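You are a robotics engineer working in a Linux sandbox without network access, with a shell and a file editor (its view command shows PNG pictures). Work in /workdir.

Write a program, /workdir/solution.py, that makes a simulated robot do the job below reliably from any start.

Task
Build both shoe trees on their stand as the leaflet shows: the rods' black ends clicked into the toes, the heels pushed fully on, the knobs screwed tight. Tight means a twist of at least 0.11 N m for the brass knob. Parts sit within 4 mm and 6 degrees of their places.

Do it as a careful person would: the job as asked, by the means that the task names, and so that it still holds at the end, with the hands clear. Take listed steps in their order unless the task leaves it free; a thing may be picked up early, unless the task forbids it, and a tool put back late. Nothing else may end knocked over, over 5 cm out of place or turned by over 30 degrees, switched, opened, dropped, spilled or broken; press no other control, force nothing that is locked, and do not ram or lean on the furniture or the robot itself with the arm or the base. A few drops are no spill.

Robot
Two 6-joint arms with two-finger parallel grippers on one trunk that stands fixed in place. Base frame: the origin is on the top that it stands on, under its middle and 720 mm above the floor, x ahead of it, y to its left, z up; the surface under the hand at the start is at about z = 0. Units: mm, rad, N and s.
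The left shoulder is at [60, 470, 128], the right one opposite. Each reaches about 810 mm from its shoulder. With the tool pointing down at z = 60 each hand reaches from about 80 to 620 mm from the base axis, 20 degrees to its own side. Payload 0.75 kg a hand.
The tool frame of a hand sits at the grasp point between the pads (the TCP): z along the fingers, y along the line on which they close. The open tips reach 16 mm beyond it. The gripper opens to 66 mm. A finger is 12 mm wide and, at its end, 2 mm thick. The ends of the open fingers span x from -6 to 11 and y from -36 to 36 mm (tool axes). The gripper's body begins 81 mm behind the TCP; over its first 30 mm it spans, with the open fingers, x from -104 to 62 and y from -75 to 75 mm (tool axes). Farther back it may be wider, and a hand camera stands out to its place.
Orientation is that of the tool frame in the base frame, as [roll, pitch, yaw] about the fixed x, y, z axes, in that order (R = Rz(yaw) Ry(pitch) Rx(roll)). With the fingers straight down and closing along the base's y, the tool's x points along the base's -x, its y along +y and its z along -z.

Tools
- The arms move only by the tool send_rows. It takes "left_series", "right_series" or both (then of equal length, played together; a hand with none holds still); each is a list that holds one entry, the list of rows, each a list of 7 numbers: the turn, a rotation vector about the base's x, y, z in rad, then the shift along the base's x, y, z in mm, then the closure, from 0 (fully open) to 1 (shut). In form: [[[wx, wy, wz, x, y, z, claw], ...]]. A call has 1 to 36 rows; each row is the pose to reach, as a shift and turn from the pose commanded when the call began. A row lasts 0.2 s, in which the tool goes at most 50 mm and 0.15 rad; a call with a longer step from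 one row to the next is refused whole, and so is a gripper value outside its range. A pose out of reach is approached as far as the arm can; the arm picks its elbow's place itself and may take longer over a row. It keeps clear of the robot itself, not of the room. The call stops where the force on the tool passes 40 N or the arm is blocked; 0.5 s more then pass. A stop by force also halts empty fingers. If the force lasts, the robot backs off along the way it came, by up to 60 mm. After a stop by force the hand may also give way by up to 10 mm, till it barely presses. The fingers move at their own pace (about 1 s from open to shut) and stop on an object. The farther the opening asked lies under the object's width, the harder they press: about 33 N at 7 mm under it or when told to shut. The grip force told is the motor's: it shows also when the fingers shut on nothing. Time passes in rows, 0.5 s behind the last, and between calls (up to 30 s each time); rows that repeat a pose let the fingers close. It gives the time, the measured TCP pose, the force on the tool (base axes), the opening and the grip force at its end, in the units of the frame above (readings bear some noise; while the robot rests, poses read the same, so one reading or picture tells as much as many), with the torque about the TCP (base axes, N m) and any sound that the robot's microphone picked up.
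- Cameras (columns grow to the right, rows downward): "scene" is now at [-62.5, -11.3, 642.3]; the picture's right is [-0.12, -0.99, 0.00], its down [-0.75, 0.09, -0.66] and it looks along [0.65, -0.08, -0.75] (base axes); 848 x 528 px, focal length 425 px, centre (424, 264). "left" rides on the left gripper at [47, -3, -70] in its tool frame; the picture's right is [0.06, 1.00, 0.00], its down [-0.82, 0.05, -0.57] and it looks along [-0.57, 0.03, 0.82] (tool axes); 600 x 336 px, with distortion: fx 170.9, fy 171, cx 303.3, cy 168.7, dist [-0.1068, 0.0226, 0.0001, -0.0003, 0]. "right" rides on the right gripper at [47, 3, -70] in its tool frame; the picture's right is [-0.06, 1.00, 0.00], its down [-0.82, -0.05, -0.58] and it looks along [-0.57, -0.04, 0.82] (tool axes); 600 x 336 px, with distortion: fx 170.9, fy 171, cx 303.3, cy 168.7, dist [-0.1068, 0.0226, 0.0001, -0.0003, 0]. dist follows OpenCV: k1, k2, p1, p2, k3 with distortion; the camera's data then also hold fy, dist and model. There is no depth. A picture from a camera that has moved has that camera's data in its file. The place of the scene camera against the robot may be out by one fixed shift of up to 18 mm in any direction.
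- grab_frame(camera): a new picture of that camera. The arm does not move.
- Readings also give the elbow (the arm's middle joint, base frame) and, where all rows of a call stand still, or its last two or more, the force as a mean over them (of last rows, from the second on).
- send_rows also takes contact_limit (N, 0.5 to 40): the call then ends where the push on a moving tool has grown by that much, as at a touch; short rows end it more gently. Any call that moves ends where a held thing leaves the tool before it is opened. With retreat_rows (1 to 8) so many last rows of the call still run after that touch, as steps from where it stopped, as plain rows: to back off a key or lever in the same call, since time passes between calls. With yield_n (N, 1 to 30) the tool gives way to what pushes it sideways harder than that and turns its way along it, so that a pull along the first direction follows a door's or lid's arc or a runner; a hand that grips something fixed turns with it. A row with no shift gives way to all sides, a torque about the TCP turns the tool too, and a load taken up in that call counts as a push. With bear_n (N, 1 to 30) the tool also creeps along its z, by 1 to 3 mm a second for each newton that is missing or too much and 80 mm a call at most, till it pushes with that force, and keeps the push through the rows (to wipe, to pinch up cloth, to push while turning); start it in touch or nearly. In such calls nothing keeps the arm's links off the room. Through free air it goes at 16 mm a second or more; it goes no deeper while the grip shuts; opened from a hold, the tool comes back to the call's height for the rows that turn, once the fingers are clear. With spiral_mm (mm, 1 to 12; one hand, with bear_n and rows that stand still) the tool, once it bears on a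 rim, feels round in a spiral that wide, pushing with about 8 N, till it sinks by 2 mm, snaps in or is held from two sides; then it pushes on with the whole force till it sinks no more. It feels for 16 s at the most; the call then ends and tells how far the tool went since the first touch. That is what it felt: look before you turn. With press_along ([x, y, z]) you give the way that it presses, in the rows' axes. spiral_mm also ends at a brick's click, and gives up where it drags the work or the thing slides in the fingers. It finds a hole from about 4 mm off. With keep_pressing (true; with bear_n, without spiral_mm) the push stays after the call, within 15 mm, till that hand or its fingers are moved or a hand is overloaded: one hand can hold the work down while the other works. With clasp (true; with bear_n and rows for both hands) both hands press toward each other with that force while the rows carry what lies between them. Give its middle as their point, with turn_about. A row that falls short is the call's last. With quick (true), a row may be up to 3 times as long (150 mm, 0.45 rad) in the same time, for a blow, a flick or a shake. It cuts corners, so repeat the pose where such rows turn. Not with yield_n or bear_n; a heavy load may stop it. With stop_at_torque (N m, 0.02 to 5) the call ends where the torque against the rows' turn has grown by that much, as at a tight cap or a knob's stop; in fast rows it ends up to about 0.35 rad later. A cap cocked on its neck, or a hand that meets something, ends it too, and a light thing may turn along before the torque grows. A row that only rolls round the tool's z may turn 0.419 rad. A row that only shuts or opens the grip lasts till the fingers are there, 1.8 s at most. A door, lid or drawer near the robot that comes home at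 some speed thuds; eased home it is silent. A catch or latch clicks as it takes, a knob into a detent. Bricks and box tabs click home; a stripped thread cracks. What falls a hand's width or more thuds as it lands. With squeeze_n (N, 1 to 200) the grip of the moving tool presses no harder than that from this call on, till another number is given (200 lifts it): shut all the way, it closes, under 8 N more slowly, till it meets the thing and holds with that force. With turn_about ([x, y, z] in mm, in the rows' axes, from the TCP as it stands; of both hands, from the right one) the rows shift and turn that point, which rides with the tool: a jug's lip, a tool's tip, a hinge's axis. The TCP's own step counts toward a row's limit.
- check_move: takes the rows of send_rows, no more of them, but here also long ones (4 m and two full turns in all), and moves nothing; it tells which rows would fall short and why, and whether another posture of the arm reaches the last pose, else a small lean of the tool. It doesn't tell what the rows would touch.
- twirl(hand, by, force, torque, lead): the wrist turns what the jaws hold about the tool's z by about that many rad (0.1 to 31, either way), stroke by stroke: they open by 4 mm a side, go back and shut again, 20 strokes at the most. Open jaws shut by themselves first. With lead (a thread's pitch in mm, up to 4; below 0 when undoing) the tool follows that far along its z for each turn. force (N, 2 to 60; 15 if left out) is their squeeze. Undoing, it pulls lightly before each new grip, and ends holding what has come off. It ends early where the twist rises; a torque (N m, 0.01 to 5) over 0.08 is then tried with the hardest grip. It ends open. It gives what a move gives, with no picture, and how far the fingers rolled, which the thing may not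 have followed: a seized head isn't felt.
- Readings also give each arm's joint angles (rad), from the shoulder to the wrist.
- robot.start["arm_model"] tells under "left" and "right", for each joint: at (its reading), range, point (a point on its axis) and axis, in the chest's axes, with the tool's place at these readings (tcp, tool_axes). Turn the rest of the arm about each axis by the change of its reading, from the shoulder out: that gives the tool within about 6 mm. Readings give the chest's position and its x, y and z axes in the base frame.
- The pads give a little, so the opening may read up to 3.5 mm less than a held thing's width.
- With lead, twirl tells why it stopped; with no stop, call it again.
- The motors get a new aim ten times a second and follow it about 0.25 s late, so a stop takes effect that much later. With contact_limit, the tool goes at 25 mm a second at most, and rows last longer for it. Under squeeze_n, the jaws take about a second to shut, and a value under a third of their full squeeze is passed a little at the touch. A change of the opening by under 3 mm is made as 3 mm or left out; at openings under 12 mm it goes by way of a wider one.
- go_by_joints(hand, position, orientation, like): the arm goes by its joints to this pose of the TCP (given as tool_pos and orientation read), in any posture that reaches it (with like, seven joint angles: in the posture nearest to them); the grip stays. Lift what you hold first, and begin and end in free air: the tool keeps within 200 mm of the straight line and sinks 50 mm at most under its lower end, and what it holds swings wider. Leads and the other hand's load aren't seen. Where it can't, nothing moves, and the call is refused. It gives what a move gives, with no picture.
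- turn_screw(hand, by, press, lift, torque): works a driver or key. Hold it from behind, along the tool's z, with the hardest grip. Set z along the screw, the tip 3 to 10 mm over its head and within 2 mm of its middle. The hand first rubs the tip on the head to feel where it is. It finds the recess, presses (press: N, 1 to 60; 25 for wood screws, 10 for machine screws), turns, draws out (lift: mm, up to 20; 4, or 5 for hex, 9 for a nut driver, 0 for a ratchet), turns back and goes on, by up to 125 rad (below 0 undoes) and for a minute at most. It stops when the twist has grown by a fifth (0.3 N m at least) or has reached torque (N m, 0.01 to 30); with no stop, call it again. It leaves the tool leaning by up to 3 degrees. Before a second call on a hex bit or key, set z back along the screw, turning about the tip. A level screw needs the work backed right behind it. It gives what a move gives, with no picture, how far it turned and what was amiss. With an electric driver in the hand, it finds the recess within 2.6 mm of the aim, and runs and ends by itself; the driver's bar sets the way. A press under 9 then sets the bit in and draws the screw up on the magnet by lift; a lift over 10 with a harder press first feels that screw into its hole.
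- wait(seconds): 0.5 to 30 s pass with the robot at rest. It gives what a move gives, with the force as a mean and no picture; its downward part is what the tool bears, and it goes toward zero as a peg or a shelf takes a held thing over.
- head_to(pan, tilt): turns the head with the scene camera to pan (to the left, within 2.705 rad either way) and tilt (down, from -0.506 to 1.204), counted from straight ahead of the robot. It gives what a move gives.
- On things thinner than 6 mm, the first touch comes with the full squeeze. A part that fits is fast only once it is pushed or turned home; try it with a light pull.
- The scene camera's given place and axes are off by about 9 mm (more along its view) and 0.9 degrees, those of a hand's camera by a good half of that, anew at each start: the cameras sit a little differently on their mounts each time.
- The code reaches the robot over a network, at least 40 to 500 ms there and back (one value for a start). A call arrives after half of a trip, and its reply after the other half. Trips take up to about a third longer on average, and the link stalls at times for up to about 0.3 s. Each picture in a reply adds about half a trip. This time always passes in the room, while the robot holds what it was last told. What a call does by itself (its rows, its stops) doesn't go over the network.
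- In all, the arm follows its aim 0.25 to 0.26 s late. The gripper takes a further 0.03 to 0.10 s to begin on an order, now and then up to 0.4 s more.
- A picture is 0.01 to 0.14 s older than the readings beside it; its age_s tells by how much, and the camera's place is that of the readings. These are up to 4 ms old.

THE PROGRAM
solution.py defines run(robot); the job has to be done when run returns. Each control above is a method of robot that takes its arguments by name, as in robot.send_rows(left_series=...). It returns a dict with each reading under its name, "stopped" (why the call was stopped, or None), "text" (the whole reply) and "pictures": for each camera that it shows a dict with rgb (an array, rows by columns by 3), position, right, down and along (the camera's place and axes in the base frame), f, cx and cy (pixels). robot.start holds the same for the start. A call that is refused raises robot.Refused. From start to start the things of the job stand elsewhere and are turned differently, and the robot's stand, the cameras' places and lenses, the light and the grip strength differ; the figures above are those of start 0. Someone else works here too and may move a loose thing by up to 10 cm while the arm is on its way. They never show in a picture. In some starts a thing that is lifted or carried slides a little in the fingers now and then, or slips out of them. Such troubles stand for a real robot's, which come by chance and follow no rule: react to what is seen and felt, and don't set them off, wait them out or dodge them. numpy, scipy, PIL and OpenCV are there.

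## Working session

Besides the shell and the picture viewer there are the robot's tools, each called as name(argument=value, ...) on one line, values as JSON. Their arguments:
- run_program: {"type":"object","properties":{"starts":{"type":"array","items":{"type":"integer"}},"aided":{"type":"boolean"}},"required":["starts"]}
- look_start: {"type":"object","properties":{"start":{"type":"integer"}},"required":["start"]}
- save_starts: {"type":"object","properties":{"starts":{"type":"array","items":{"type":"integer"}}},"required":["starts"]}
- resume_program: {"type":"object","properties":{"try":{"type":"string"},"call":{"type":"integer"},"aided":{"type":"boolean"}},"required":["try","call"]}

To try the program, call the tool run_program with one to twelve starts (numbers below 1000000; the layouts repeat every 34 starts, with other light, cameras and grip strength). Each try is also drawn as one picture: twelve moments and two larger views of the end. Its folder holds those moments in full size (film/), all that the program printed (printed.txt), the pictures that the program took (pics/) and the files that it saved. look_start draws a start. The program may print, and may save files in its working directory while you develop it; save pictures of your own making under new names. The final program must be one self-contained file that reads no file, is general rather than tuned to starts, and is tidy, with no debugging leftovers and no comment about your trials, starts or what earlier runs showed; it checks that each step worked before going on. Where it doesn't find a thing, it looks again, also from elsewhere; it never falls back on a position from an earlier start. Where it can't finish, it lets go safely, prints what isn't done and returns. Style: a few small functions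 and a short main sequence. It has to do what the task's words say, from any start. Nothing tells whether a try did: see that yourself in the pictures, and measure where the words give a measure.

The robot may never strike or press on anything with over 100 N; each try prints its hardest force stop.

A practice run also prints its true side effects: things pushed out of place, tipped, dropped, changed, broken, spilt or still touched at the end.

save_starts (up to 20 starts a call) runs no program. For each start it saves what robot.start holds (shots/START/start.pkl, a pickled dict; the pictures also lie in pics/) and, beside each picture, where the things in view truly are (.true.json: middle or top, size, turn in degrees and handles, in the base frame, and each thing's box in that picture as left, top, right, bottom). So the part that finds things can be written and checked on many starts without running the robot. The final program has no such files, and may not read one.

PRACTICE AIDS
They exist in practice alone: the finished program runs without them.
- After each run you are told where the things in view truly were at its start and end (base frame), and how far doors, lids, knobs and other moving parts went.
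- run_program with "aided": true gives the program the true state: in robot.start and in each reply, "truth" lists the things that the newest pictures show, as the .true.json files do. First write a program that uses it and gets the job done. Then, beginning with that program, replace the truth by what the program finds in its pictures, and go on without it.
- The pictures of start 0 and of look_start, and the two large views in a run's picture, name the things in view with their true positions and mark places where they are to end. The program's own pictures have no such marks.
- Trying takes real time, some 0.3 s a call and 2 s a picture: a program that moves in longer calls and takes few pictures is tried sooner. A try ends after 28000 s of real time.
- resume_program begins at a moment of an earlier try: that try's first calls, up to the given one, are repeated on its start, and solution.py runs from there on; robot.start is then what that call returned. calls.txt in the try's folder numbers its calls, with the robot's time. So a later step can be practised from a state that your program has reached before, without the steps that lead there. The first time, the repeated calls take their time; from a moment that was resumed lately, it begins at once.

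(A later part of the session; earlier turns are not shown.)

```bash
cd /workdir; cat src/g_bench.py
```

```text
# ---------------------------------------------------------------- the work

class Bench:
    """The two arms, calibrated to the stand, and the parts that are in their places."""

    def __init__(self, robot):
        self.robot, self.stand, self.placed = robot, find_stand(robot), []
        self.left, self.right = Arm(robot, 'left', self.stand), Arm(robot, 'right', self.stand)
        self.park(self.right)
        for arm, side in (self.left, 1), (self.right, -1):
            if not (calibrate(arm, side) or calibrate(arm, side)):
                raise Failed(f'the {arm.name} arm could not be calibrated')
            self.park(arm)

    def park(self, arm):
        x, y, _ = arm.chain.shoulder
        arm.travel(inv(self.stand) @ shift(x + 190, 0.6 * y, 290) @ hand(-np.sign(y) * 40))

    def masked(self, picture):
        for part, T in self.placed:
            picture.cover(part, T)
        return picture

    def anchor(self, moved):
        """Keeps the frame on the stand, which has moved so."""
        moved = shift(*moved[:2, 3]) @ turn(z=heading(moved))
        self.stand = self.stand @ moved
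        for arm in self.left, self.right:
            arm.calibration.foot_as_told = inv(moved) @ arm.calibration.foot_as_told

    def locate(self, arm):
        """Looks where the stand is now, since its board slides easily."""
        side = np.sign(arm.chain.shoulder[1])
        for _ in range(3):
            if self.view(arm, np.array([0, side * 70, STAND_TOP]), 230, -side * 90, 0.3):
                fit = fit_pose(self.masked(arm.look()), stand_edges, np.eye(4), spread(((6, 6, 0.2), (0.05, 0.05, 1))))
                if fit.share > 0.55:
                    return self.anchor(fit.pose)
            self.park(arm)
            self.anchor(inv(self.stand) @ find_stand(self.robot))
        raise Failed('the stand was lost from view')

    def overviews(self, arm):
        """Pictures of the table: from the head, then from a hand."""
        for _ in range(2):
            picture = grab(self.robot, 'scene')
            stand = fit_stand(picture)
            picture.pose = inv(self.stand if stand is None else stand) @ picture.pose
            yield self.masked(picture)
            side = np.sign(arm.chain.shoulder[1])
            for x, y in (-130, 200), (50, 200), (50, 420), (-130, 420), (0, 0):
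                if self.view(arm, np.array([x, side * y, 0]), 330):
                    yield self.masked(arm.look())
            self.park(arm)

    def clearance(self, tool, gap=66):
        """How far a hand keeps from the things behind the board and from the table's ends."""
        corners = [(x, side * y, z) for side in (-1, 1) for x, y, z in
                   ((3, gap / 2 + 3, 16), (85, 25, -60), (62, 75, -81), (-104, 75, -81))]
        points = apply(tool, corners)
        behind = 158 + 0.45 * points[:, 2] - points[:, 0]
        return min(behind.min(), 585 - np.abs(apply(self.stand, points)[:, 1]).max())

    def view(self, arm, spot, distance, facing=None, above=0.1):
        """Brings a hand's camera to bear on a spot, from whichever side it can."""
        shoulder = apply(inv(self.stand), arm.chain.shoulder)
        outward = np.degrees(np.arctan2(*(spot - shoulder)[1::-1]))
        yaws = [] if facing is None else [facing, facing + 180]
        for pitch in 0, -20, 20:
            for yaw in yaws + [outward + aside for aside in (0, 45, -45, 90, -90, 135, -135)]:
                goal = arm.viewing(spot, distance, hand(yaw, pitch), above)
                if norm((goal[:3, 3] - shoulder)[:2]) > 170 and arm.reaches(goal) and self.clearance(goal) > 0:
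                    arm.travel(goal)
                    return True
        return False

    def examine(self, arm, part, rough):
        """Looks closely at a part that was sighted and gives its fit, or None."""
        for _ in range(3):
            spot = spot_of(part, rough)
            if not self.view(arm, spot, *((175, heading(rough), 0.5) if part is Rod else (190,))):
                break
            picture = self.masked(arm.look())
            near = nearest_first(part, sightings(picture, part), spot)
            if not near or norm(spot_of(part, near[0]) - spot) > 140:
                break
            rough = near[0]
            if norm(spot_of(part, rough) - spot) < 25:
                return recognise(picture, part, rough)
        return None

    def find(self, arm, part, toward):
        """Looks for a loose part, beginning with the one nearest to a point."""
        for picture in self.overviews(arm):
            for rough in nearest_first(part, sightings(picture, part)[:4], toward):
                fit = self.examine(arm, part, rough)
                if fit is not None:
                    return fit
        raise Failed(f'no {part.name} was found')

    def grip(self, arm, part, T, goal, width, opening=66):
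        """Takes hold of a part, watching that it stays where it was. Gives the hold, or None."""
        arm.set_gap(opening)
        arm.travel(goal @ shift(z=-55))
        for back in 24, 10:
            fit = fit_part(self.masked(arm.look()), part, T, spread(((2, 2, 0.3), (0.3, 0.3, 2))))
            if fit.share < 0.3 or norm(step_between(T, fit.pose)[:3]) > 5 or not arm.move(goal @ shift(z=-back), 10):
                return None
        arm.move(goal, 10)
        arm.settle(goal, 1.2)
        arm.set_gap(0)
        if abs(arm.gap + 1.5 - width) < 4:
            return Hold(arm, part, T)
        arm.set_gap(opening)
        return None


class Hold:
    """A part in a hand. `pose` is the part's pose in the tool's frame."""

    def __init__(self, arm, part, T):
        self.arm, self.part, self.gap = arm, part, arm.gap
        held = inv(arm.pose) @ T
        if part in (Rod, Heel):
            held = about(spot_of(part, held), twist(np.r_[0, 0, 0, np.cross(held[:3, 1], held[:3, 1] * (1, 0, 1))])) @ held
        self.pose = shift(y=-spot_of(part, held)[1]) @ held
        self.seen = self.see(self.pose).pose

    def see(self, guess):
        picture = self.arm.look()
        return fit_part(picture, self.part, guess, spread(((3, 0.5, 3), (0.7, 4, 0.7))), picture.tool)

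    def check(self):
        """Follows a slip in the fingers. Tells whether the part is still there."""
        fit = self.see(self.seen)
        slip = fit.pose @ inv(self.seen)
        note('slip', step_between(self.seen, fit.pose) * [1, 1, 1, 57.3, 57.3, 57.3])  # dev
        if np.abs(apply(fit.pose, self.part.body) - apply(self.seen, self.part.body)).max() > 3 and self.part is not Rod:
            self.pose, self.seen = slip @ self.pose, fit.pose
        return fit.share > 0.4 and abs(self.arm.gap - self.gap) < 4

    def tool(self, T):
        """Where the hand has to be for the part to be at a pose."""
        return T @ inv(self.pose)

    @property
    def where(self):
        return self.arm.pose @ self.pose


def nearest_first(part, poses, point):
    return sorted(poses, key=lambda T: norm(spot_of(part, T) - point))


def seat_toe(bench, x):
    arm, place = bench.left, shift(x, 16, RECESS_FLOOR)
    bench.locate(arm)
    T = bench.find(arm, Toe, (x, 200, 0)).pose
    hold = bench.grip(arm, Toe, T, T @ shift(0, 24, 14) @ hand(-90, 20) @ shift(-3, 0, -16), 63)
    arm.move(shift(z=55) @ arm.pose)
    nose_down = place @ about((0, 110, 0), turn(x=-7))
    arm.move(hold.tool(shift(0, -9, 36) @ nose_down))
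    hold.check()
    for z in 18, 10:
        arm.move(hold.tool(shift(0, -9, z) @ nose_down), 8)
    for T in shift(0, -9, 2) @ nose_down, shift(0, 2, 2) @ nose_down, shift(0, 2, 0.5) @ place:
        arm.glide([hold.tool(T)])
        note('toe at', hold.where)  # dev
    arm.push(np.array([0, 0, -3]))
    note('toe at', hold.where)  # dev
    arm.push(np.zeros(3))
    arm.set_gap(66)
    arm.move(arm.pose @ shift(z=-60))
    bench.placed.append((Toe, place))


def hold_down(bench, x):
    """Presses a toe into its recess with the left fingertips, which also keeps the board from sliding."""
    arm = bench.left
    goal = shift(x, 96, RECESS_FLOOR + 31) @ hand(-90, 45) @ shift(-8, 0, -16)
    arm.set_gap(0)
    arm.travel(shift(0, 6, 22) @ goal)
    arm.move(shift(0, 2, 8) @ goal, 8)
    arm.glide([shift(0, -1, -3) @ goal])
    arm.push(np.array([0, -5, -17]))
    note('held', inv(goal) @ arm.pose, _ST['last']['left_force'])  # dev


def insert_rod(bench, x, side):
    arm = bench.right
    arm.set_gap(66)
    arm.travel(arm.viewing((x, 16, 47), 130, hand(90, 15), 0.05))
    picture = arm.look()
    for part, T in bench.placed:
        if part is Rod:
            picture.cover(part, T, 1)
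    fits = [fit_part(picture, SeatedToe, shift(x, y, RECESS_FLOOR), spread(((2, 2, 0.2), (0.2, 0.2, 1)))) for y in (13, 17)]
    toe = max(fits, key=lambda fit: fit.count).pose
    T = bench.find(arm, Rod, (x, -200, 0)).pose
    hold = bench.grip(arm, Rod, T, T @ shift(y=-50) @ hand(90, 15) @ shift(-3, 0, -8), 10, 28)
    arm.move(shift(z=45) @ arm.pose)
    place = toe @ shift(side, 0, TOE_BORE_HEIGHT) @ turn(y=-25)
    arm.move(hold.tool(shift(0, -62, 18) @ place))
    hold.check()
    for dx, dz in (0, 0), (0, 1.5), (0, -1.5), (1.5, 0), (-1.5, 0), (0, 3), (0, -3):
        for y in -48, -34, -25:
            arm.move(hold.tool(shift(dx, y, dz) @ place), 8)
        arm.look()  # dev
        note('tip at', apply(inv(toe) @ hold.where, (0, 20, 0)) - (side, 0, TOE_BORE_HEIGHT))  # dev
        arm.glide([hold.tool(shift(dx, -15, dz) @ place)], 4)
        tip = apply(inv(toe) @ hold.where, (0, 20, 0)) - (side, 0, TOE_BORE_HEIGHT)
        note('TIP', dx, dz, tip, _ST['last']['right_force'])  # dev
        arm.look()  # dev
        if tip[1] > 3:
            break
    arm.glide([hold.tool(shift(dx, 1, dz) @ place)], 4)
    for force in 8, 12, 15, 18, 21, 24:
        note('before', force, apply(inv(toe) @ hold.where, (0, 20, 0)) - (side, 0, TOE_BORE_HEIGHT), _ST['last']['right_force'])  # dev
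        if apply(inv(toe) @ hold.where, (0, 20, 0))[1] > 29:
            break
        reply = arm.push(place[:3, 1] * force)
        if 'snap' in reply['text']:
            break
    note('after', apply(inv(toe) @ hold.where, (0, 20, 0)) - (side, 0, TOE_BORE_HEIGHT), _ST['last']['right_force'])  # dev
    arm.push(np.zeros(3))
    arm.set_gap(20)
    arm.move(arm.pose @ shift(z=-45))
    bench.placed.append((Rod, place))


def mount_heel(bench, x):
    arm = bench.right
    arm.set_gap(66)
    T = bench.find(arm, Heel, (x, -150, 0)).pose
    grips = [T @ shift(0, 8, 24) @ hand(yaw, pitch) @ shift(-3, 0, -16) for pitch in (0, 15, -15, 30, -30) for yaw in (90, -90)]
    goal = next(G for G in grips if arm.reaches(G) and arm.reaches(G @ shift(z=-55)) and bench.clearance(G) > 0)
    hold = bench.grip(arm, Heel, T, goal, 52)
    arm.move(shift(z=125 - arm.pose[2, 3]) @ arm.pose)
    behind = shift(x, -118, STAND_TOP)
    arm.move(hold.tool(shift(z=55) @ behind))
    hold.check()
    arm.move(hold.tool(shift(z=12) @ behind), 10)
    arm.glide([hold.tool(shift(z=-1) @ behind)])
    arm.push(np.array([0, 0, -3]))
    note('heel at', hold.where)  # dev
    arm.push(np.zeros(3))
    arm.set_gap(66)
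    arm.move(arm.pose @ shift(z=-50))
    arm.travel(arm.viewing((x, -50, 47), 170, hand(90, 0), 0.25))
    picture = arm.look()
    T = fit_part(picture, Heel, behind, spread(((3, 3, 0.2), (0.2, 0.2, 4)))).pose
    picture.cover(Heel, T)
    toe = fit_part(picture, RoddedToe, shift(x, 15, RECESS_FLOOR), spread(((1.5, 1.5, 0.2), (0.2, 0.2, 1)))).pose
    hold = bench.grip(arm, Heel, T, T @ shift(0, 10, 12) @ hand(90, 25) @ shift(-3, 0, -16), 52)
    place = toe @ shift(0, -94.5 - 26, STAND_TOP - RECESS_FLOOR + 0.3)
    for y in (-4, 3, 6, 10, 14, 18, 22, 26, 30, 34, 38, 42):
        arm.glide([hold.tool(place @ shift(y=y))], 4)
        note('HEEL', y, inv(place) @ hold.where, _ST['last']['right_force'])  # dev
        if (inv(place) @ hold.where)[1, 3] < y - 5:
            break
    for force in 6, 10, 14, 18, 21:
        before = hold.where
        reply = arm.push(place[:3, 1] * force)
        note('HEEL push', force, inv(place) @ hold.where, _ST['last']['right_force'])  # dev
        if 'heard' in reply or hold.where[1, 3] - before[1, 3] > 8:
            break
    arm.push(np.zeros(3))
    where = hold.where
    arm.set_gap(66)
    arm.move(arm.pose @ shift(z=-55))
    arm.travel(arm.viewing((x, -50, 47), 170, hand(90, 0), 0.25))
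    bench.placed.append((Heel, fit_part(arm.look(), Heel, where, spread(((2, 4, 0.2), (0.2, 0.2, 2)))).pose))


def run(robot):
    bench = Bench(robot)
    checkpoint(bench, 'cal')  # dev
    for x in TREES:
        seat_toe(bench, x)
    bench.locate(bench.left)
    checkpoint(bench, 'toes')  # dev
    for x in TREES:
        hold_down(bench, x)
        for side in BORES:
            insert_rod(bench, x, side)
        bench.left.push(np.zeros(3))
    checkpoint(bench, 'rods')  # dev
    for x in TREES:
        hold_down(bench, x)
        mount_heel(bench, x)
        bench.left.push(np.zeros(3))
    bench.park(bench.left)
    bench.park(bench.right)
    checkpoint(bench, 'heels')  # dev
```

```bash
cd /workdir; cat src/e_arm.py src/a_geom.py
```

```text
COMPLIANCE = np.array([5.7, 4.3, 4.3, 14, 9, 20]) * 1e-6  # rad per N mm


class Arm:
    """Moves one hand in the stand's frame.

    The joints trail their aim by their friction and their load, so each aim leads by as much.
    """

    def __init__(self, robot, name, stand):
        self.robot, self.name, self.closure = robot, name, 0.0
        self.chain = Chain(robot.start['arm_model'][name], robot.start['chest position'])
        self.read(robot.wait(seconds=1))
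        self.calibration = Calibration(self.chain, inv(self.told) @ grab(robot, name).pose, stand)
        self.lose_aim()

    def read(self, reply):
        turned = Rotation.from_euler('xyz', reply[self.name + '_orientation']).as_matrix()
        self.told = pose(reply[self.name + '_tool_pos'], turned)
        self.joints = self.chain.inverse(self.told, np.array(reply[self.name + '_joint angles'])[JOINTS])
        self.gap = reply[self.name + '_finger_gap']
        return reply

    @property
    def pose(self):
        return self.calibration.tool(self.joints)

    def lag(self, joints, directions):
        reach = norm((self.chain.forward(joints)[:3, 3] - self.chain.shoulder)[:2])
        friction = np.array([3, 2.5 + 0.034 * reach, 7, 3, 4.5, 2.5])
        return (directions * friction + [0, 2.5 - 0.036 * reach, 0, 0, 0, 0]) / 1000

    def lose_aim(self):
        """After a stop the aim lies somewhere near the hand; the next moves tell where."""
        self.aim, self.doubt = self.joints + self.lag(self.joints, 0), np.full(6, 50.0)

    def learn_aim(self, directions):
        self.doubt += 0.7
        gain = np.abs(directions) * self.doubt / (self.doubt + 1)
        self.aim = self.aim - gain * (self.aim - self.joints - self.lag(self.joints, directions))
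        self.doubt *= 1 - gain

    def send(self, aims, **options):
        for first in range(0, len(aims), 36):
            origin, part = self.chain.forward(self.aim), aims[first:first + 36]
            rows = [[*np.roll(step_between(origin, self.chain.forward(aim)), 3).tolist(), self.closure] for aim in part]
            reply = self.read(self.robot.send_rows(**{self.name + '_series': [rows]}, **options))
            self.aim = part[-1]
            if reply['stopped']:
                self.lose_aim()
                break
        return reply

    def reaches(self, goal):
        joints = self.calibration.joints(goal)
        return norm(step_between(self.calibration.tool(joints), goal)) < 0.1 and self.chain.comfortable(joints)

    def plan(self, goal, pace):
        """The aims for an eased straight move, and the way that each joint turns at its end."""
        start, end = self.joints, self.calibration.joints(goal)
        origin, way = self.pose[:3, 3], goal[:3, 3] - self.pose[:3, 3]
        swing = np.abs(end - start)
        turning = max(swing[0], swing[1], swing[3:].sum(), norm(step_between(self.pose, goal)[3:]))
        count = int(np.ceil(1.5 * max(norm(way) / pace, turning / 0.1))) + 2
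        aims, joints, lead = [], start, self.aim - start
        for share in np.linspace(0, 1, count + 1)[1:]:
            share = share * share * (3 - 2 * share)
            between = start + share * (end - start)
            T = pose(origin + share * way, self.calibration.tool(between)[:3, :3])
            before, joints = joints, self.calibration.joints(T, between)
            directions = np.sign(joints - before)
            lead = lead + np.clip(self.lag(joints, directions) - lead, -0.02, 0.02)
            aims.append(joints + lead)
        return aims, directions

    def move(self, goal, pace=28, **options):
        """Goes straight to a pose in free air. Tells whether it got there unhindered."""
        aims, directions = self.plan(goal, pace)
        if self.send(aims, **options)['stopped']:
            return False
        self.learn_aim(directions)
        return True

    def settle(self, goal, within=0.6):
        """Trims the last millimetres, if it can without the shoulder, whose friction is the greatest."""
        scale = np.array([1, 1, 1, 50, 50, 50])
        for _ in range(8):
            error = step_between(self.pose, goal) * scale
            if norm(error[:3]) < within and norm(error[3:]) < 2 * within:
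                return True
            to_base = np.kron(np.eye(2), self.calibration.base(self.calibration.x)[:3, :3].T)
            J = self.chain.forward(self.joints, True)[1] * scale[:, None]
            change = np.linalg.solve(J, to_base @ error)
            if abs(change[1]) < 0.008:
                change = np.linalg.lstsq(J * [1, 0, 1, 1, 1, 1], to_base @ error, rcond=None)[0]
            directions = np.sign(change) * (np.abs(change) * norm(J, axis=0) > 0.25)
            aim = self.joints + change * np.abs(directions) + self.lag(self.joints, directions)
            self.send([(self.aim + aim) / 2, aim])
            self.learn_aim(directions)
        return False

    def glide(self, goals, pace=6):
        """Goes through poses at which the hand may touch something."""
        return all(not self.send(self.plan(goal, pace)[0])['stopped'] for goal in goals)

    def push(self, force, advance=True):
        """Pushes with a force from where the hand is, on top of the friction if it is to advance."""
        J = np.kron(np.eye(2), self.calibration.base(self.calibration.x)[:3, :3]) @ self.chain.forward(self.joints, True)[1]
        directions = advance * np.sign(np.linalg.solve(J, np.r_[force, 0, 0, 0]))
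        aim = self.joints + self.lag(self.joints, directions) + COMPLIANCE * (force @ J[:3])
        return self.send([*np.linspace(self.aim, aim, 5)[1:], aim])

    def set_gap(self, gap, squeeze=200):
        self.closure = float(np.clip(1 - gap / 66, 0, 1))
        return self.send([self.aim] * 2, squeeze_n=squeeze)

    def hide_fingers(self, picture):
        for side in (-1, 1):
            rim = polyline(finger_rim(side, self.gap), DARK, 3)[0]
            picture.hide(picture.pixels(apply(inv(self.calibration.mount(self.calibration.x)), rim)))

    def look(self, masked=True):
        picture = grab(self.robot, self.name)
        self.joints = self.chain.inverse(picture.pose @ inv(self.calibration.mount_as_told), self.joints)
        picture.joints, picture.tool, picture.pose = self.joints, self.pose, self.calibration.camera(self.joints)
        if masked:
            self.hide_fingers(picture)
        return picture

    def viewing(self, target, distance, hand, above=0.1):
        """The pose, turned like `hand`, that shows a point a little above the picture's middle."""
        mount = self.calibration.mount(self.calibration.x)
        return shift(*target) @ hand @ shift(*-apply(mount, unit(np.array([0, -above, 1])) * distance))

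    def travel(self, goal, height=110):
        """Goes up, over and down to a pose, with the fingertips clear of everything on the table."""
        here = self.pose
        for T in (here, goal):
            if T[2, 3] < height - 15 and not self.move(shift(z=height - T[2, 3]) @ T):
                raise Failed(f'the {self.name} hand was stopped on its way')
        if not self.move(goal):
            raise Failed(f'the {self.name} hand was stopped on its way')


def grab(robot, camera):
    return Picture(robot.grab_frame(camera=camera)['pictures'][camera])


def hand(yaw=0, pitch=0, roll=0):
    """Fingers down, the camera looking along x turned by yaw; pitch lifts the fingers toward that side."""
    return turn(z=yaw) @ turn(x=roll) @ turn(y=-pitch) @ DOWN


def calibrate(arm, side):
    """Shows the stand to a hand's camera from many sides and fits the arm's errors to it."""
    calibration, pictures = arm.calibration, []
    for yaw, pitch, roll, distance in ((45, 0, 0, 320), (0, -15, 0, 280), (-40, 0, 12, 230), (15, 15, -15, 220),
                                       (60, -20, 0, 200), (90, 0, 15, 200), (90, 22, 0, 230), (135, 5, -12, 220),
                                       (170, -15, 0, 220), (90, -10, -15, 180)):
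        views = [arm.viewing((0, side * y, STAND_TOP), distance, hand(-side * yaw, pitch, side * roll), 0.3)
                 for y in range(70, 200, 25)]
        view = next(filter(arm.reaches, views), None)
        if view is not None:
            arm.travel(view)
            picture = arm.look(masked=False)
            if len(pictures) < 3:
                calibration.fit_fingers(picture, arm.gap)
            arm.hide_fingers(picture)
            picture.free[cv2.dilate(picture.maps[..., CEDAR], np.ones((5, 5))) > 0.7] = 0
            calibration.fit_stand(picture)
            pictures.append(picture)
    calibration.cov *= 9
    shares = [calibration.fit_stand(picture).share for picture in pictures]
    return len(shares) >= 5 and np.median(shares) > 0.6
"""Builds two shoe trees on their stand: toes, rods, heels, knobs.

Poses are 4 x 4 matrices in the stand's frame (mm): the origin lies on the table
under the stand's middle, y points to the toes' tips and z up. Each arm is
calibrated to that frame by fitting the stand's edges in its camera's pictures.
"""
import cv2
import numpy as np
from numpy.linalg import inv, norm
from scipy.spatial.transform import Rotation

cv2.setNumThreads(1)


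class Failed(Exception):
    """A step could not be done."""


# ---------------------------------------------------------------- poses

def pose(position=(0, 0, 0), rotation=np.eye(3)):
    T = np.eye(4)
    T[:3, :3], T[:3, 3] = rotation, position
    return T


def shift(x=0, y=0, z=0):
    return pose((x, y, z))


def twist(step):
    """The pose for a shift and a rotation vector."""
    return pose(step[:3], cv2.Rodrigues(np.array(step[3:6], float))[0])


def turn(x=0, y=0, z=0):
    """The pose for a rotation vector in degrees."""
    return twist(np.radians([0, 0, 0, x, y, z]))


def about(point, T):
    """The motion T, done about a point."""
    return shift(*point) @ T @ inv(shift(*point))


def step_between(A, B):
    """The shift and the rotation vector from A to B, in the outer frame's axes."""
    return np.r_[B[:3, 3] - A[:3, 3], Rotation.from_matrix(B[:3, :3] @ A[:3, :3].T).as_rotvec()]


def stepped(T, step):
    return pose(T[:3, 3] + step[:3], twist(step)[:3, :3] @ T[:3, :3])


def apply(T, points):
    return np.asarray(points, float) @ T[:3, :3].T + T[:3, 3]


def unit(vectors):
    return vectors / (norm(vectors, axis=-1, keepdims=True) + 1e-12)


def heading(T):
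    """How far the pose's y axis is turned from the frame's y, in degrees."""
    return np.degrees(np.arctan2(-T[0, 1], T[1, 1]))


def lean(T):
    """The angle of the pose's z axis to the vertical, in degrees."""
    return np.degrees(np.arccos(np.clip(T[2, 2], -1, 1)))


def spread(*parts):
    """A covariance from (mm, degrees) pairs, each for three shifts and three turns."""
    sigmas = [np.broadcast_to(s, 3) * k for part in parts for s, k in zip(part, (1, np.pi / 180))]
    return np.diag(np.concatenate(sigmas) ** 2)


DOWN = turn(y=180)
FLAT = spread(((2, 2, 0.25), (0.2, 0.2, 3)))
```

```bash
cd /workdir; cat src/b_models.py src/c_view.py
```

```text
# ---------------------------------------------------------------- shapes

# Edges are (points, directions, cues). A cue tells what is seen to the left of the direction.
BRIGHT, DARK, WOOD, CEDAR, BRASS, STEEL = range(6)

BOARD_TOP, STAND_TOP, RECESS_FLOOR = 9, 32.6, 26.6
BOARD = np.array([(x, y, BOARD_TOP) for x, y in ((-145, -420), (145, -420), (145, 420), (-145, 420))])
RECESS = [(31.2, 14.6), (32.9, 38), (34.4, 64), (31.5, 92.6), (23, 115), (15.7, 123.5)]
TREES = (50, -50)
BORES = (15, -15)
TOE_BORE_HEIGHT, HEEL_BORE_HEIGHT, HEEL_HEIGHT = 20.3, 14, 44


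def line(a, b, cue, spacing=6):
    a, b = np.array(a, float), np.array(b, float)
    count = max(2, round(norm(b - a) / spacing))
    points = a + (b - a) * (np.arange(count)[:, None] + 0.5) / count
    return points, np.tile(unit(b - a), (count, 1)), np.full(count, cue)


def polyline(corners, cue, spacing=6):
    return joined(*(line(a, b, cue, spacing) for a, b in zip(corners, corners[1:])))


def joined(*edges):
    return tuple(np.concatenate(parts) for parts in zip(*edges))


def ring(middle, radius, axis, count=24):
    """Points round a frame axis, anticlockwise as seen from its positive end."""
    angles = np.arange(count) * 2 * np.pi / count
    flat = np.c_[np.zeros(count), np.cos(angles), np.sin(angles)]
    return np.array(middle, float) + radius * np.roll(flat, axis, 1)


def turned(axis, *profile):
    """A body of revolution about a frame axis, from (place, radius) pairs."""
    return np.vstack([ring(place * np.eye(3)[axis], radius, axis) for place, radius in profile])


def domed(*sections):
    """A body with a flat underside along y, from (place, half width, height) sections."""
    arch = [(0.97, 0), *((np.cos(a) ** 0.74, 0.3 + 0.7 * np.sin(a) ** 0.94) for a in np.linspace(0, 1.57, 14))]
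    return np.array([(side * u * w, y, v * h) for y, w, h in sections for u, v in arch for side in (-1, 1)])


def outline(body, eye, cue, spacing=3, without=None):
    """The silhouette of a convex body, less what overlaps another one."""
    along = unit(body.mean(0) - eye)
    right = unit(np.cross(along, np.eye(3)[np.abs(along).argmin()]))

    def flat(points):
        seen = (points - eye) @ np.array([right, np.cross(along, right), along]).T
        return np.float32(norm(body.mean(0) - eye) * seen[:, :2] / np.maximum(seen[:, 2:], 1))

    hull = cv2.convexHull(flat(body), clockwise=True, returnPoints=False)[:, 0]
    corners = body[np.r_[hull, hull[0]]]
    walked = np.r_[0, np.cumsum(norm(np.diff(flat(corners), axis=0), axis=1))]
    stops = np.arange(spacing / 2, walked[-1], spacing)
    k = np.searchsorted(walked, stops) - 1
    a, b = corners[k], corners[k + 1]
    points = a + (b - a) * ((stops - walked[k]) / np.diff(walked)[k])[:, None]
    keep = np.ones(len(k), bool)
    if without is not None:
        other = cv2.convexHull(flat(without))
        keep = np.array([cv2.pointPolygonTest(other, point, True) < -0.5 for point in flat(points).tolist()])
    return points[keep], unit(b - a)[keep], np.full(keep.sum(), cue)


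def bore(middle, radius, facing, eye):
    """The dark mouth of a bore in a face that looks along y (facing 1) or against it (-1)."""
    points = ring(middle, radius, 1, 16)[::facing]
    edge = points, unit(np.roll(points, -1, 0) - np.roll(points, 1, 0)), np.full(len(points), DARK)
    return edge if facing * unit(eye - middle)[1] > 0.25 else tuple(part[:0] for part in edge)


def stand_edges(eye):
    z = STAND_TOP
    edges = [line((100.3, -138, z), (100.3, 125, z), WOOD if eye[0] < 100 else BRIGHT),
             line((-100.3, 125, z), (-100.3, -138, z), WOOD if eye[0] > -100 else BRIGHT),
             line((-88, -150.3, z), (88, -150.3, z), WOOD if eye[1] > -150 else BRIGHT, 4)]
    for a, b in zip(BOARD, np.roll(BOARD, -1, 0)):
        if np.cross(b - a, eye - a)[2] > 0:
            edges.append(line(a, b, DARK, 10))
    edges.append(line((-85, 132.5, 48), (85, 132.5, 48), BRIGHT) if eye[1] < 120 else
                 line((85, 147, 48), (-85, 147, 48), BRIGHT))
    for x in TREES:
        rim = [(x - w, y, z) for w, y in RECESS[::-1]] + [(x + w, y, z) for w, y in RECESS]
        edges.append(polyline(rim, DARK))
    return joined(*edges)


def ground(point):
    """The height of the stand, the board or the table under a point."""
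    x, y = np.abs(point[:2])
    return STAND_TOP if x < 100 and y < 150 else BOARD_TOP if x < 145 and y < 420 else 0


def finger_rim(side, gap):
    """A finger's outline as its camera sees it, in the tool's frame: outer side, tip, inner side."""
    rim = [(15.6, 260, -25), (15.6, 23.5, -25), (12.1, 13, -5), (8.5, 2, 16), (7.5, 0, 16), (-1.3, 0, 16),
           (-20.9, 5.3, -40), (-33, 8.6, -75), (-33, 260, -75)]
    return (np.array(rim) + (0, gap / 2 + 0.15, 0)) * (1, side, 1)


def finger_edges(gap):
    rims = [finger_rim(side, gap)[2:7][::side] for side in (-1, 1)]
    return joined(*(polyline(rim, DARK, 2.5) for rim in rims))


class Toe:
    """Its frame: the middle of the back face's lower edge, y to the tip."""
    name, cue = 'toe', CEDAR
    middle, rests = np.array([0, 48, 19]), [np.eye(4)]
    body = domed((0.6, 28.9, 54.7), (24, 31.3, 49.8), (49, 32.9, 41.8), (75, 30.3, 32),
                 (97.5, 23, 25.8), (109.5, 12.5, 19.9), (115, 4.5, 16.5))

    @classmethod
    def edges(cls, eye):
        return joined(outline(cls.body, eye, CEDAR), *(bore((x, 0, TOE_BORE_HEIGHT), 3.8, -1, eye) for x in BORES))


class SeatedToe(Toe):
    """The recess hides its foot."""

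    @classmethod
    def edges(cls, eye):
        edges = Toe.edges(eye)
        return [values[edges[0][:, 2] > 8] for values in edges]


class Rod:
    """Its frame: the shoulder between the steel and the black end, y to the black end."""
    name, cue = 'rod', STEEL
    middle, rests = np.array([0, -44, 0]), [np.eye(4)]
    steel = turned(1, (-96, 3.7), (-95, 4.6), (0, 4.6))
    tip = turned(1, (0, 3.7), (18, 3.7), (20, 2.2))
    body = np.vstack([steel, tip])

    @classmethod
    def edges(cls, eye):
        steel = outline(cls.steel, eye, STEEL, 0.7, cls.tip)
        keep = (steel[0][:, 1] < -94.9) | (np.arange(len(steel[0])) % 6 == 0)
        return joined([part[keep] for part in steel], outline(cls.tip, eye, DARK, 1.5, cls.steel))


class RoddedToe(Toe):
    """A seated toe with its two rods."""

    @classmethod
    def edges(cls, eye):
        rods = [outline(Rod.steel + (x, 1.5, TOE_BORE_HEIGHT), eye, STEEL, 2) for x in BORES]
        edges = joined(outline(cls.body, eye, CEDAR), *rods)
        return [values[edges[0][:, 2] > 8] for values in edges]


class Heel:
    """Its frame: the middle of its underside, y to the face with the bores."""
    name, cue = 'heel', CEDAR
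    middle, rests = np.array([0, 2, 22]), [np.eye(4)]
    plan = [(26, 26), *((26 * np.cos(a), -26 * np.sin(a)) for a in np.linspace(0, np.pi, 25)), (-26, 26)]
    body = np.array([(x, y, z) for x, y in plan for z in (0, HEEL_HEIGHT)])
    stud = turned(2, (HEEL_HEIGHT + 1, 2.4), (HEEL_HEIGHT + 7.5, 2.4))

    @classmethod
    def edges(cls, eye):
        stud = outline(cls.stud, eye, BRASS, 2, None if eye[2] > HEEL_HEIGHT else cls.body)
        bores = (bore((x, 26, HEEL_BORE_HEIGHT), 5.6, 1, eye) for x in BORES)
        return joined(outline(cls.body, eye, CEDAR, 3, None), stud, *bores)


class Knob:
    """Its frame: the mouth of its thread, z to the top of its head."""
    name, cue = 'knob', BRASS
    middle, rests = np.array([0, 0, 13]), [np.eye(4), turn(x=90), turn(x=180)]
    head = turned(2, (9, 10.5), (10, 11.4), (20.3, 11.4), (22, 9.8))
    neck = turned(2, (0, 6.6), (9, 6.6))
    body = np.vstack([head, neck])

    @classmethod
    def edges(cls, eye):
        return joined(outline(cls.head, eye, BRASS, 1.5, cls.neck), outline(cls.neck, eye, BRASS, 1.5, cls.head))

# ---------------------------------------------------------------- pictures

def ramp(values, low, high):
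    return np.clip((values - low) / (high - low), 0, 1)


class Picture:
    """A picture with its lens, its camera's pose and maps of what each pixel may be."""

    def __init__(self, data):
        axes = np.array([data['right'], data['down'], data['along']]).T
        self.pose = pose(data['position'], Rotation.from_matrix(axes).as_matrix())
        self.focal = np.array([data['f'], data.get('fy', data['f'])])
        self.middle = np.array([data['cx'], data['cy']])
        self.dist = np.array(data.get('dist', np.zeros(5)))[:2]
        rgb = cv2.GaussianBlur(data['rgb'].astype(np.float32), (0, 0), 0.6)
        self.rgb = rgb * self.white_balance(rgb)
        self.maps = self.materials(cv2.GaussianBlur(self.rgb, (0, 0), 0.7))
        self.free = np.ones(rgb.shape[:2], np.uint8)

    @staticmethod
    def white_balance(rgb):
        pixels = rgb[::4, ::4].reshape(-1, 3)
        pixels = pixels[(pixels.mean(1) > 55) & (pixels.max(1) < 250)]
        tints = pixels / pixels.mean(1, keepdims=True)
        tint = np.ones(3)
        for width in (0.3, 0.15, 0.08):
            near = norm(tints - tint, axis=1) < width
            if near.sum() > 50:
                tint = np.median(tints[near], axis=0)
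        return (1 / tint).astype(np.float32)

    @staticmethod
    def materials(rgb):
        r, g, b = np.moveaxis(rgb, 2, 0)
        total = r + g + b + 15
        wood = ramp((r - b) / total, 0.035, 0.1)
        redness = (r - 1.8 * g + 0.8 * b) / total
        cedar = wood * ramp(redness, 0.015, 0.05) * ramp(-redness, -0.36, -0.28)
        brass = ramp((g - b) / total, 0.17, 0.25) * ramp(-redness, 0.01, 0.06)
        light = np.log(total) * 1.5
        return np.dstack([light, -light, wood, cedar, brass, light - 1.5 * wood])

    def pixels(self, points):
        """Where points given in the camera's frame are seen."""
        flat = points[..., :2] / np.maximum(points[..., 2:], 1e-3)
        r2 = np.minimum((flat ** 2).sum(-1, keepdims=True), 9)
        return flat * (1 + self.dist[0] * r2 + self.dist[1] * r2 ** 2) * self.focal + self.middle

    def project(self, points):
        return self.pixels(apply(inv(self.pose), points))

    def rays(self, pixels):
        bent = (np.asarray(pixels, float) - self.middle) / self.focal
        flat = bent
        for _ in range(20):
            r2 = (flat ** 2).sum(-1, keepdims=True)
            flat = (flat + bent / (1 + self.dist[0] * r2 + self.dist[1] * r2 ** 2)) / 2
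        return unit(np.concatenate([flat, np.ones_like(r2)], -1)) @ self.pose[:3, :3].T

    def on_level(self, pixels, z):
        rays, eye = self.rays(pixels), self.pose[:3, 3]
        return eye + rays * (z - eye[2]) / np.minimum(rays[..., 2:], -1e-3)

    @staticmethod
    def sample(image, pixels):
        grid = np.clip(pixels, -5, 2000).reshape(len(pixels), -1, 2).astype(np.float32)
        return cv2.remap(image, grid, None, cv2.INTER_LINEAR).reshape(*pixels.shape[:-1], -1)

    def sees(self, pixels):
        u, v = np.moveaxis(np.rint(np.clip(pixels, 0, 2000)).astype(int), -1, 0)
        rows, columns = self.free.shape
        inside = (u > 2) & (u < columns - 3) & (v > 2) & (v < rows - 3)
        return inside & (self.free[v * inside, u * inside] > 0)

    def hide(self, outline, margin=3):
        """Leaves what lies within an outline of pixels out of later fits."""
        outline = [np.int32(np.clip(outline, -3000, 3000))]
        cv2.fillPoly(self.free, outline, 0)
        cv2.polylines(self.free, outline, True, 0, 2 * margin + 1)

    def cover(self, part, T, margin=3):
        self.hide(cv2.convexHull(np.float32(self.project(apply(T, part.body)))), margin)

    def from_above(self, image, xs, ys, z):
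        """A map of the picture laid out on a level, with x down its rows."""
        pixels = self.project(np.stack(np.broadcast_arrays(xs[:, None], ys, z), -1))
        return self.sample(np.ascontiguousarray(image), pixels)[..., 0] * self.sees(pixels)

    def find_edges(self, pixels, normals, cues, reach):
        """Looks along each normal for the edge that has its cue on the inner side."""
        steps = np.arange(-np.ceil(reach.max()) - 3, np.ceil(reach.max()) + 3.1, 0.5)
        line = pixels[:, None] + steps[:, None] * normals[:, None]
        beside = (normals[:, ::-1] * [1.2, -1.2])[:, None]
        colour = sum(self.sample(self.rgb, line + k * beside) for k in (-1, 0, 1)) / 3
        cue = np.zeros(line.shape[:2])
        for kind in np.unique(cues):
            layer = np.ascontiguousarray(self.maps[..., kind])
            cue[cues == kind] = self.sample(layer, line[cues == kind])[..., 0]
        slope = norm(colour[:, 5:-3] - colour[:, 3:-5], axis=2)
        contrast = np.clip(cue[:, :-8] - cue[:, 8:], 0, 1)
        offsets = steps[4:-4]
        peak = (slope >= np.roll(slope, 1, 1)) & (slope >= np.roll(slope, -1, 1))
        peak &= (np.abs(offsets) <= reach[:, None]) & (contrast > 0.1) & (slope > 3)
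        score = peak * contrast * np.sqrt(slope) * np.exp(-(offsets / reach[:, None]) ** 2)
        best, rows = np.clip(score.argmax(1), 1, len(offsets) - 2), np.arange(len(pixels))
        a, b, c = (slope[rows, best + k] for k in (-1, 0, 1))
        offset = offsets[best] + 0.5 * np.clip((a - c) / (2 * (a - 2 * b + c) - 1e-9), -1, 1)
        found = pixels + offset[:, None] * normals
        return found, (score[rows, best] > 0) & self.sees(found)


class Fit:
    """Fits a model's edges to a picture.

    `place(x)` is the model's pose in the camera's frame; x has a Gaussian prior.
    `edges(eye)` gives points, directions and cues of the edges seen from `eye`.
    `share` is the part of the visible edge points that were found where the fit puts them.
    """

    def __init__(self, picture, edges, place, mean, cov, start=None):
        self.x, self.cov = np.array(mean if start is None else start, float), cov
        self.share, self.count = 0.0, 0
        prior, delta = inv(cov), np.sqrt(np.diag(cov)) * 1e-3
        for narrowing in (1, 0.6, 0.35, 0.2, 0.1, 0):
            T = place(self.x)
            points, directions, cues = edges(inv(T)[:3, 3])
            pixels = picture.pixels(apply(T, points))
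            seen = picture.sees(pixels) & (apply(T, points)[:, 2] > 15)
            if seen.sum() < 6:
                return
            points, directions, cues, pixels = points[seen], directions[seen], cues[seen], pixels[seen]
            normals = unit(picture.pixels(apply(T, points + directions)) - pixels)[:, ::-1] * [-1, 1]
            moved = [picture.pixels(apply(place(self.x + d), points)) - pixels for d in np.diag(delta)]
            J = (np.array(moved) * normals).sum(2).T / delta
            reach = np.clip(3 * np.sqrt(((J @ cov) * J).sum(1)), 2.5, 30)
            reach = np.maximum(narrowing * reach, 2.5)
            found, valid = picture.find_edges(pixels, normals, cues, reach)
            gaps, step = ((found - pixels) * normals).sum(1), np.zeros(len(mean))
            noise = 0.3 ** 2 * (1 + valid.sum() / 20)
            for width in (3, 1.5, 1, 1, 1):
                weights = valid / (1 + ((gaps - J @ step) / (width * reach / 5)) ** 2) / noise
                self.cov = inv(prior + (J.T * weights) @ J)
                step = self.cov @ (J.T @ (weights * gaps) - prior @ (self.x - mean))
            self.x = self.x + step
        good = valid & (np.abs(gaps - J @ step) < 1)
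        self.share, self.count = good.mean(), int(good.sum())
        self.trace = pixels, found, good  # dev
```

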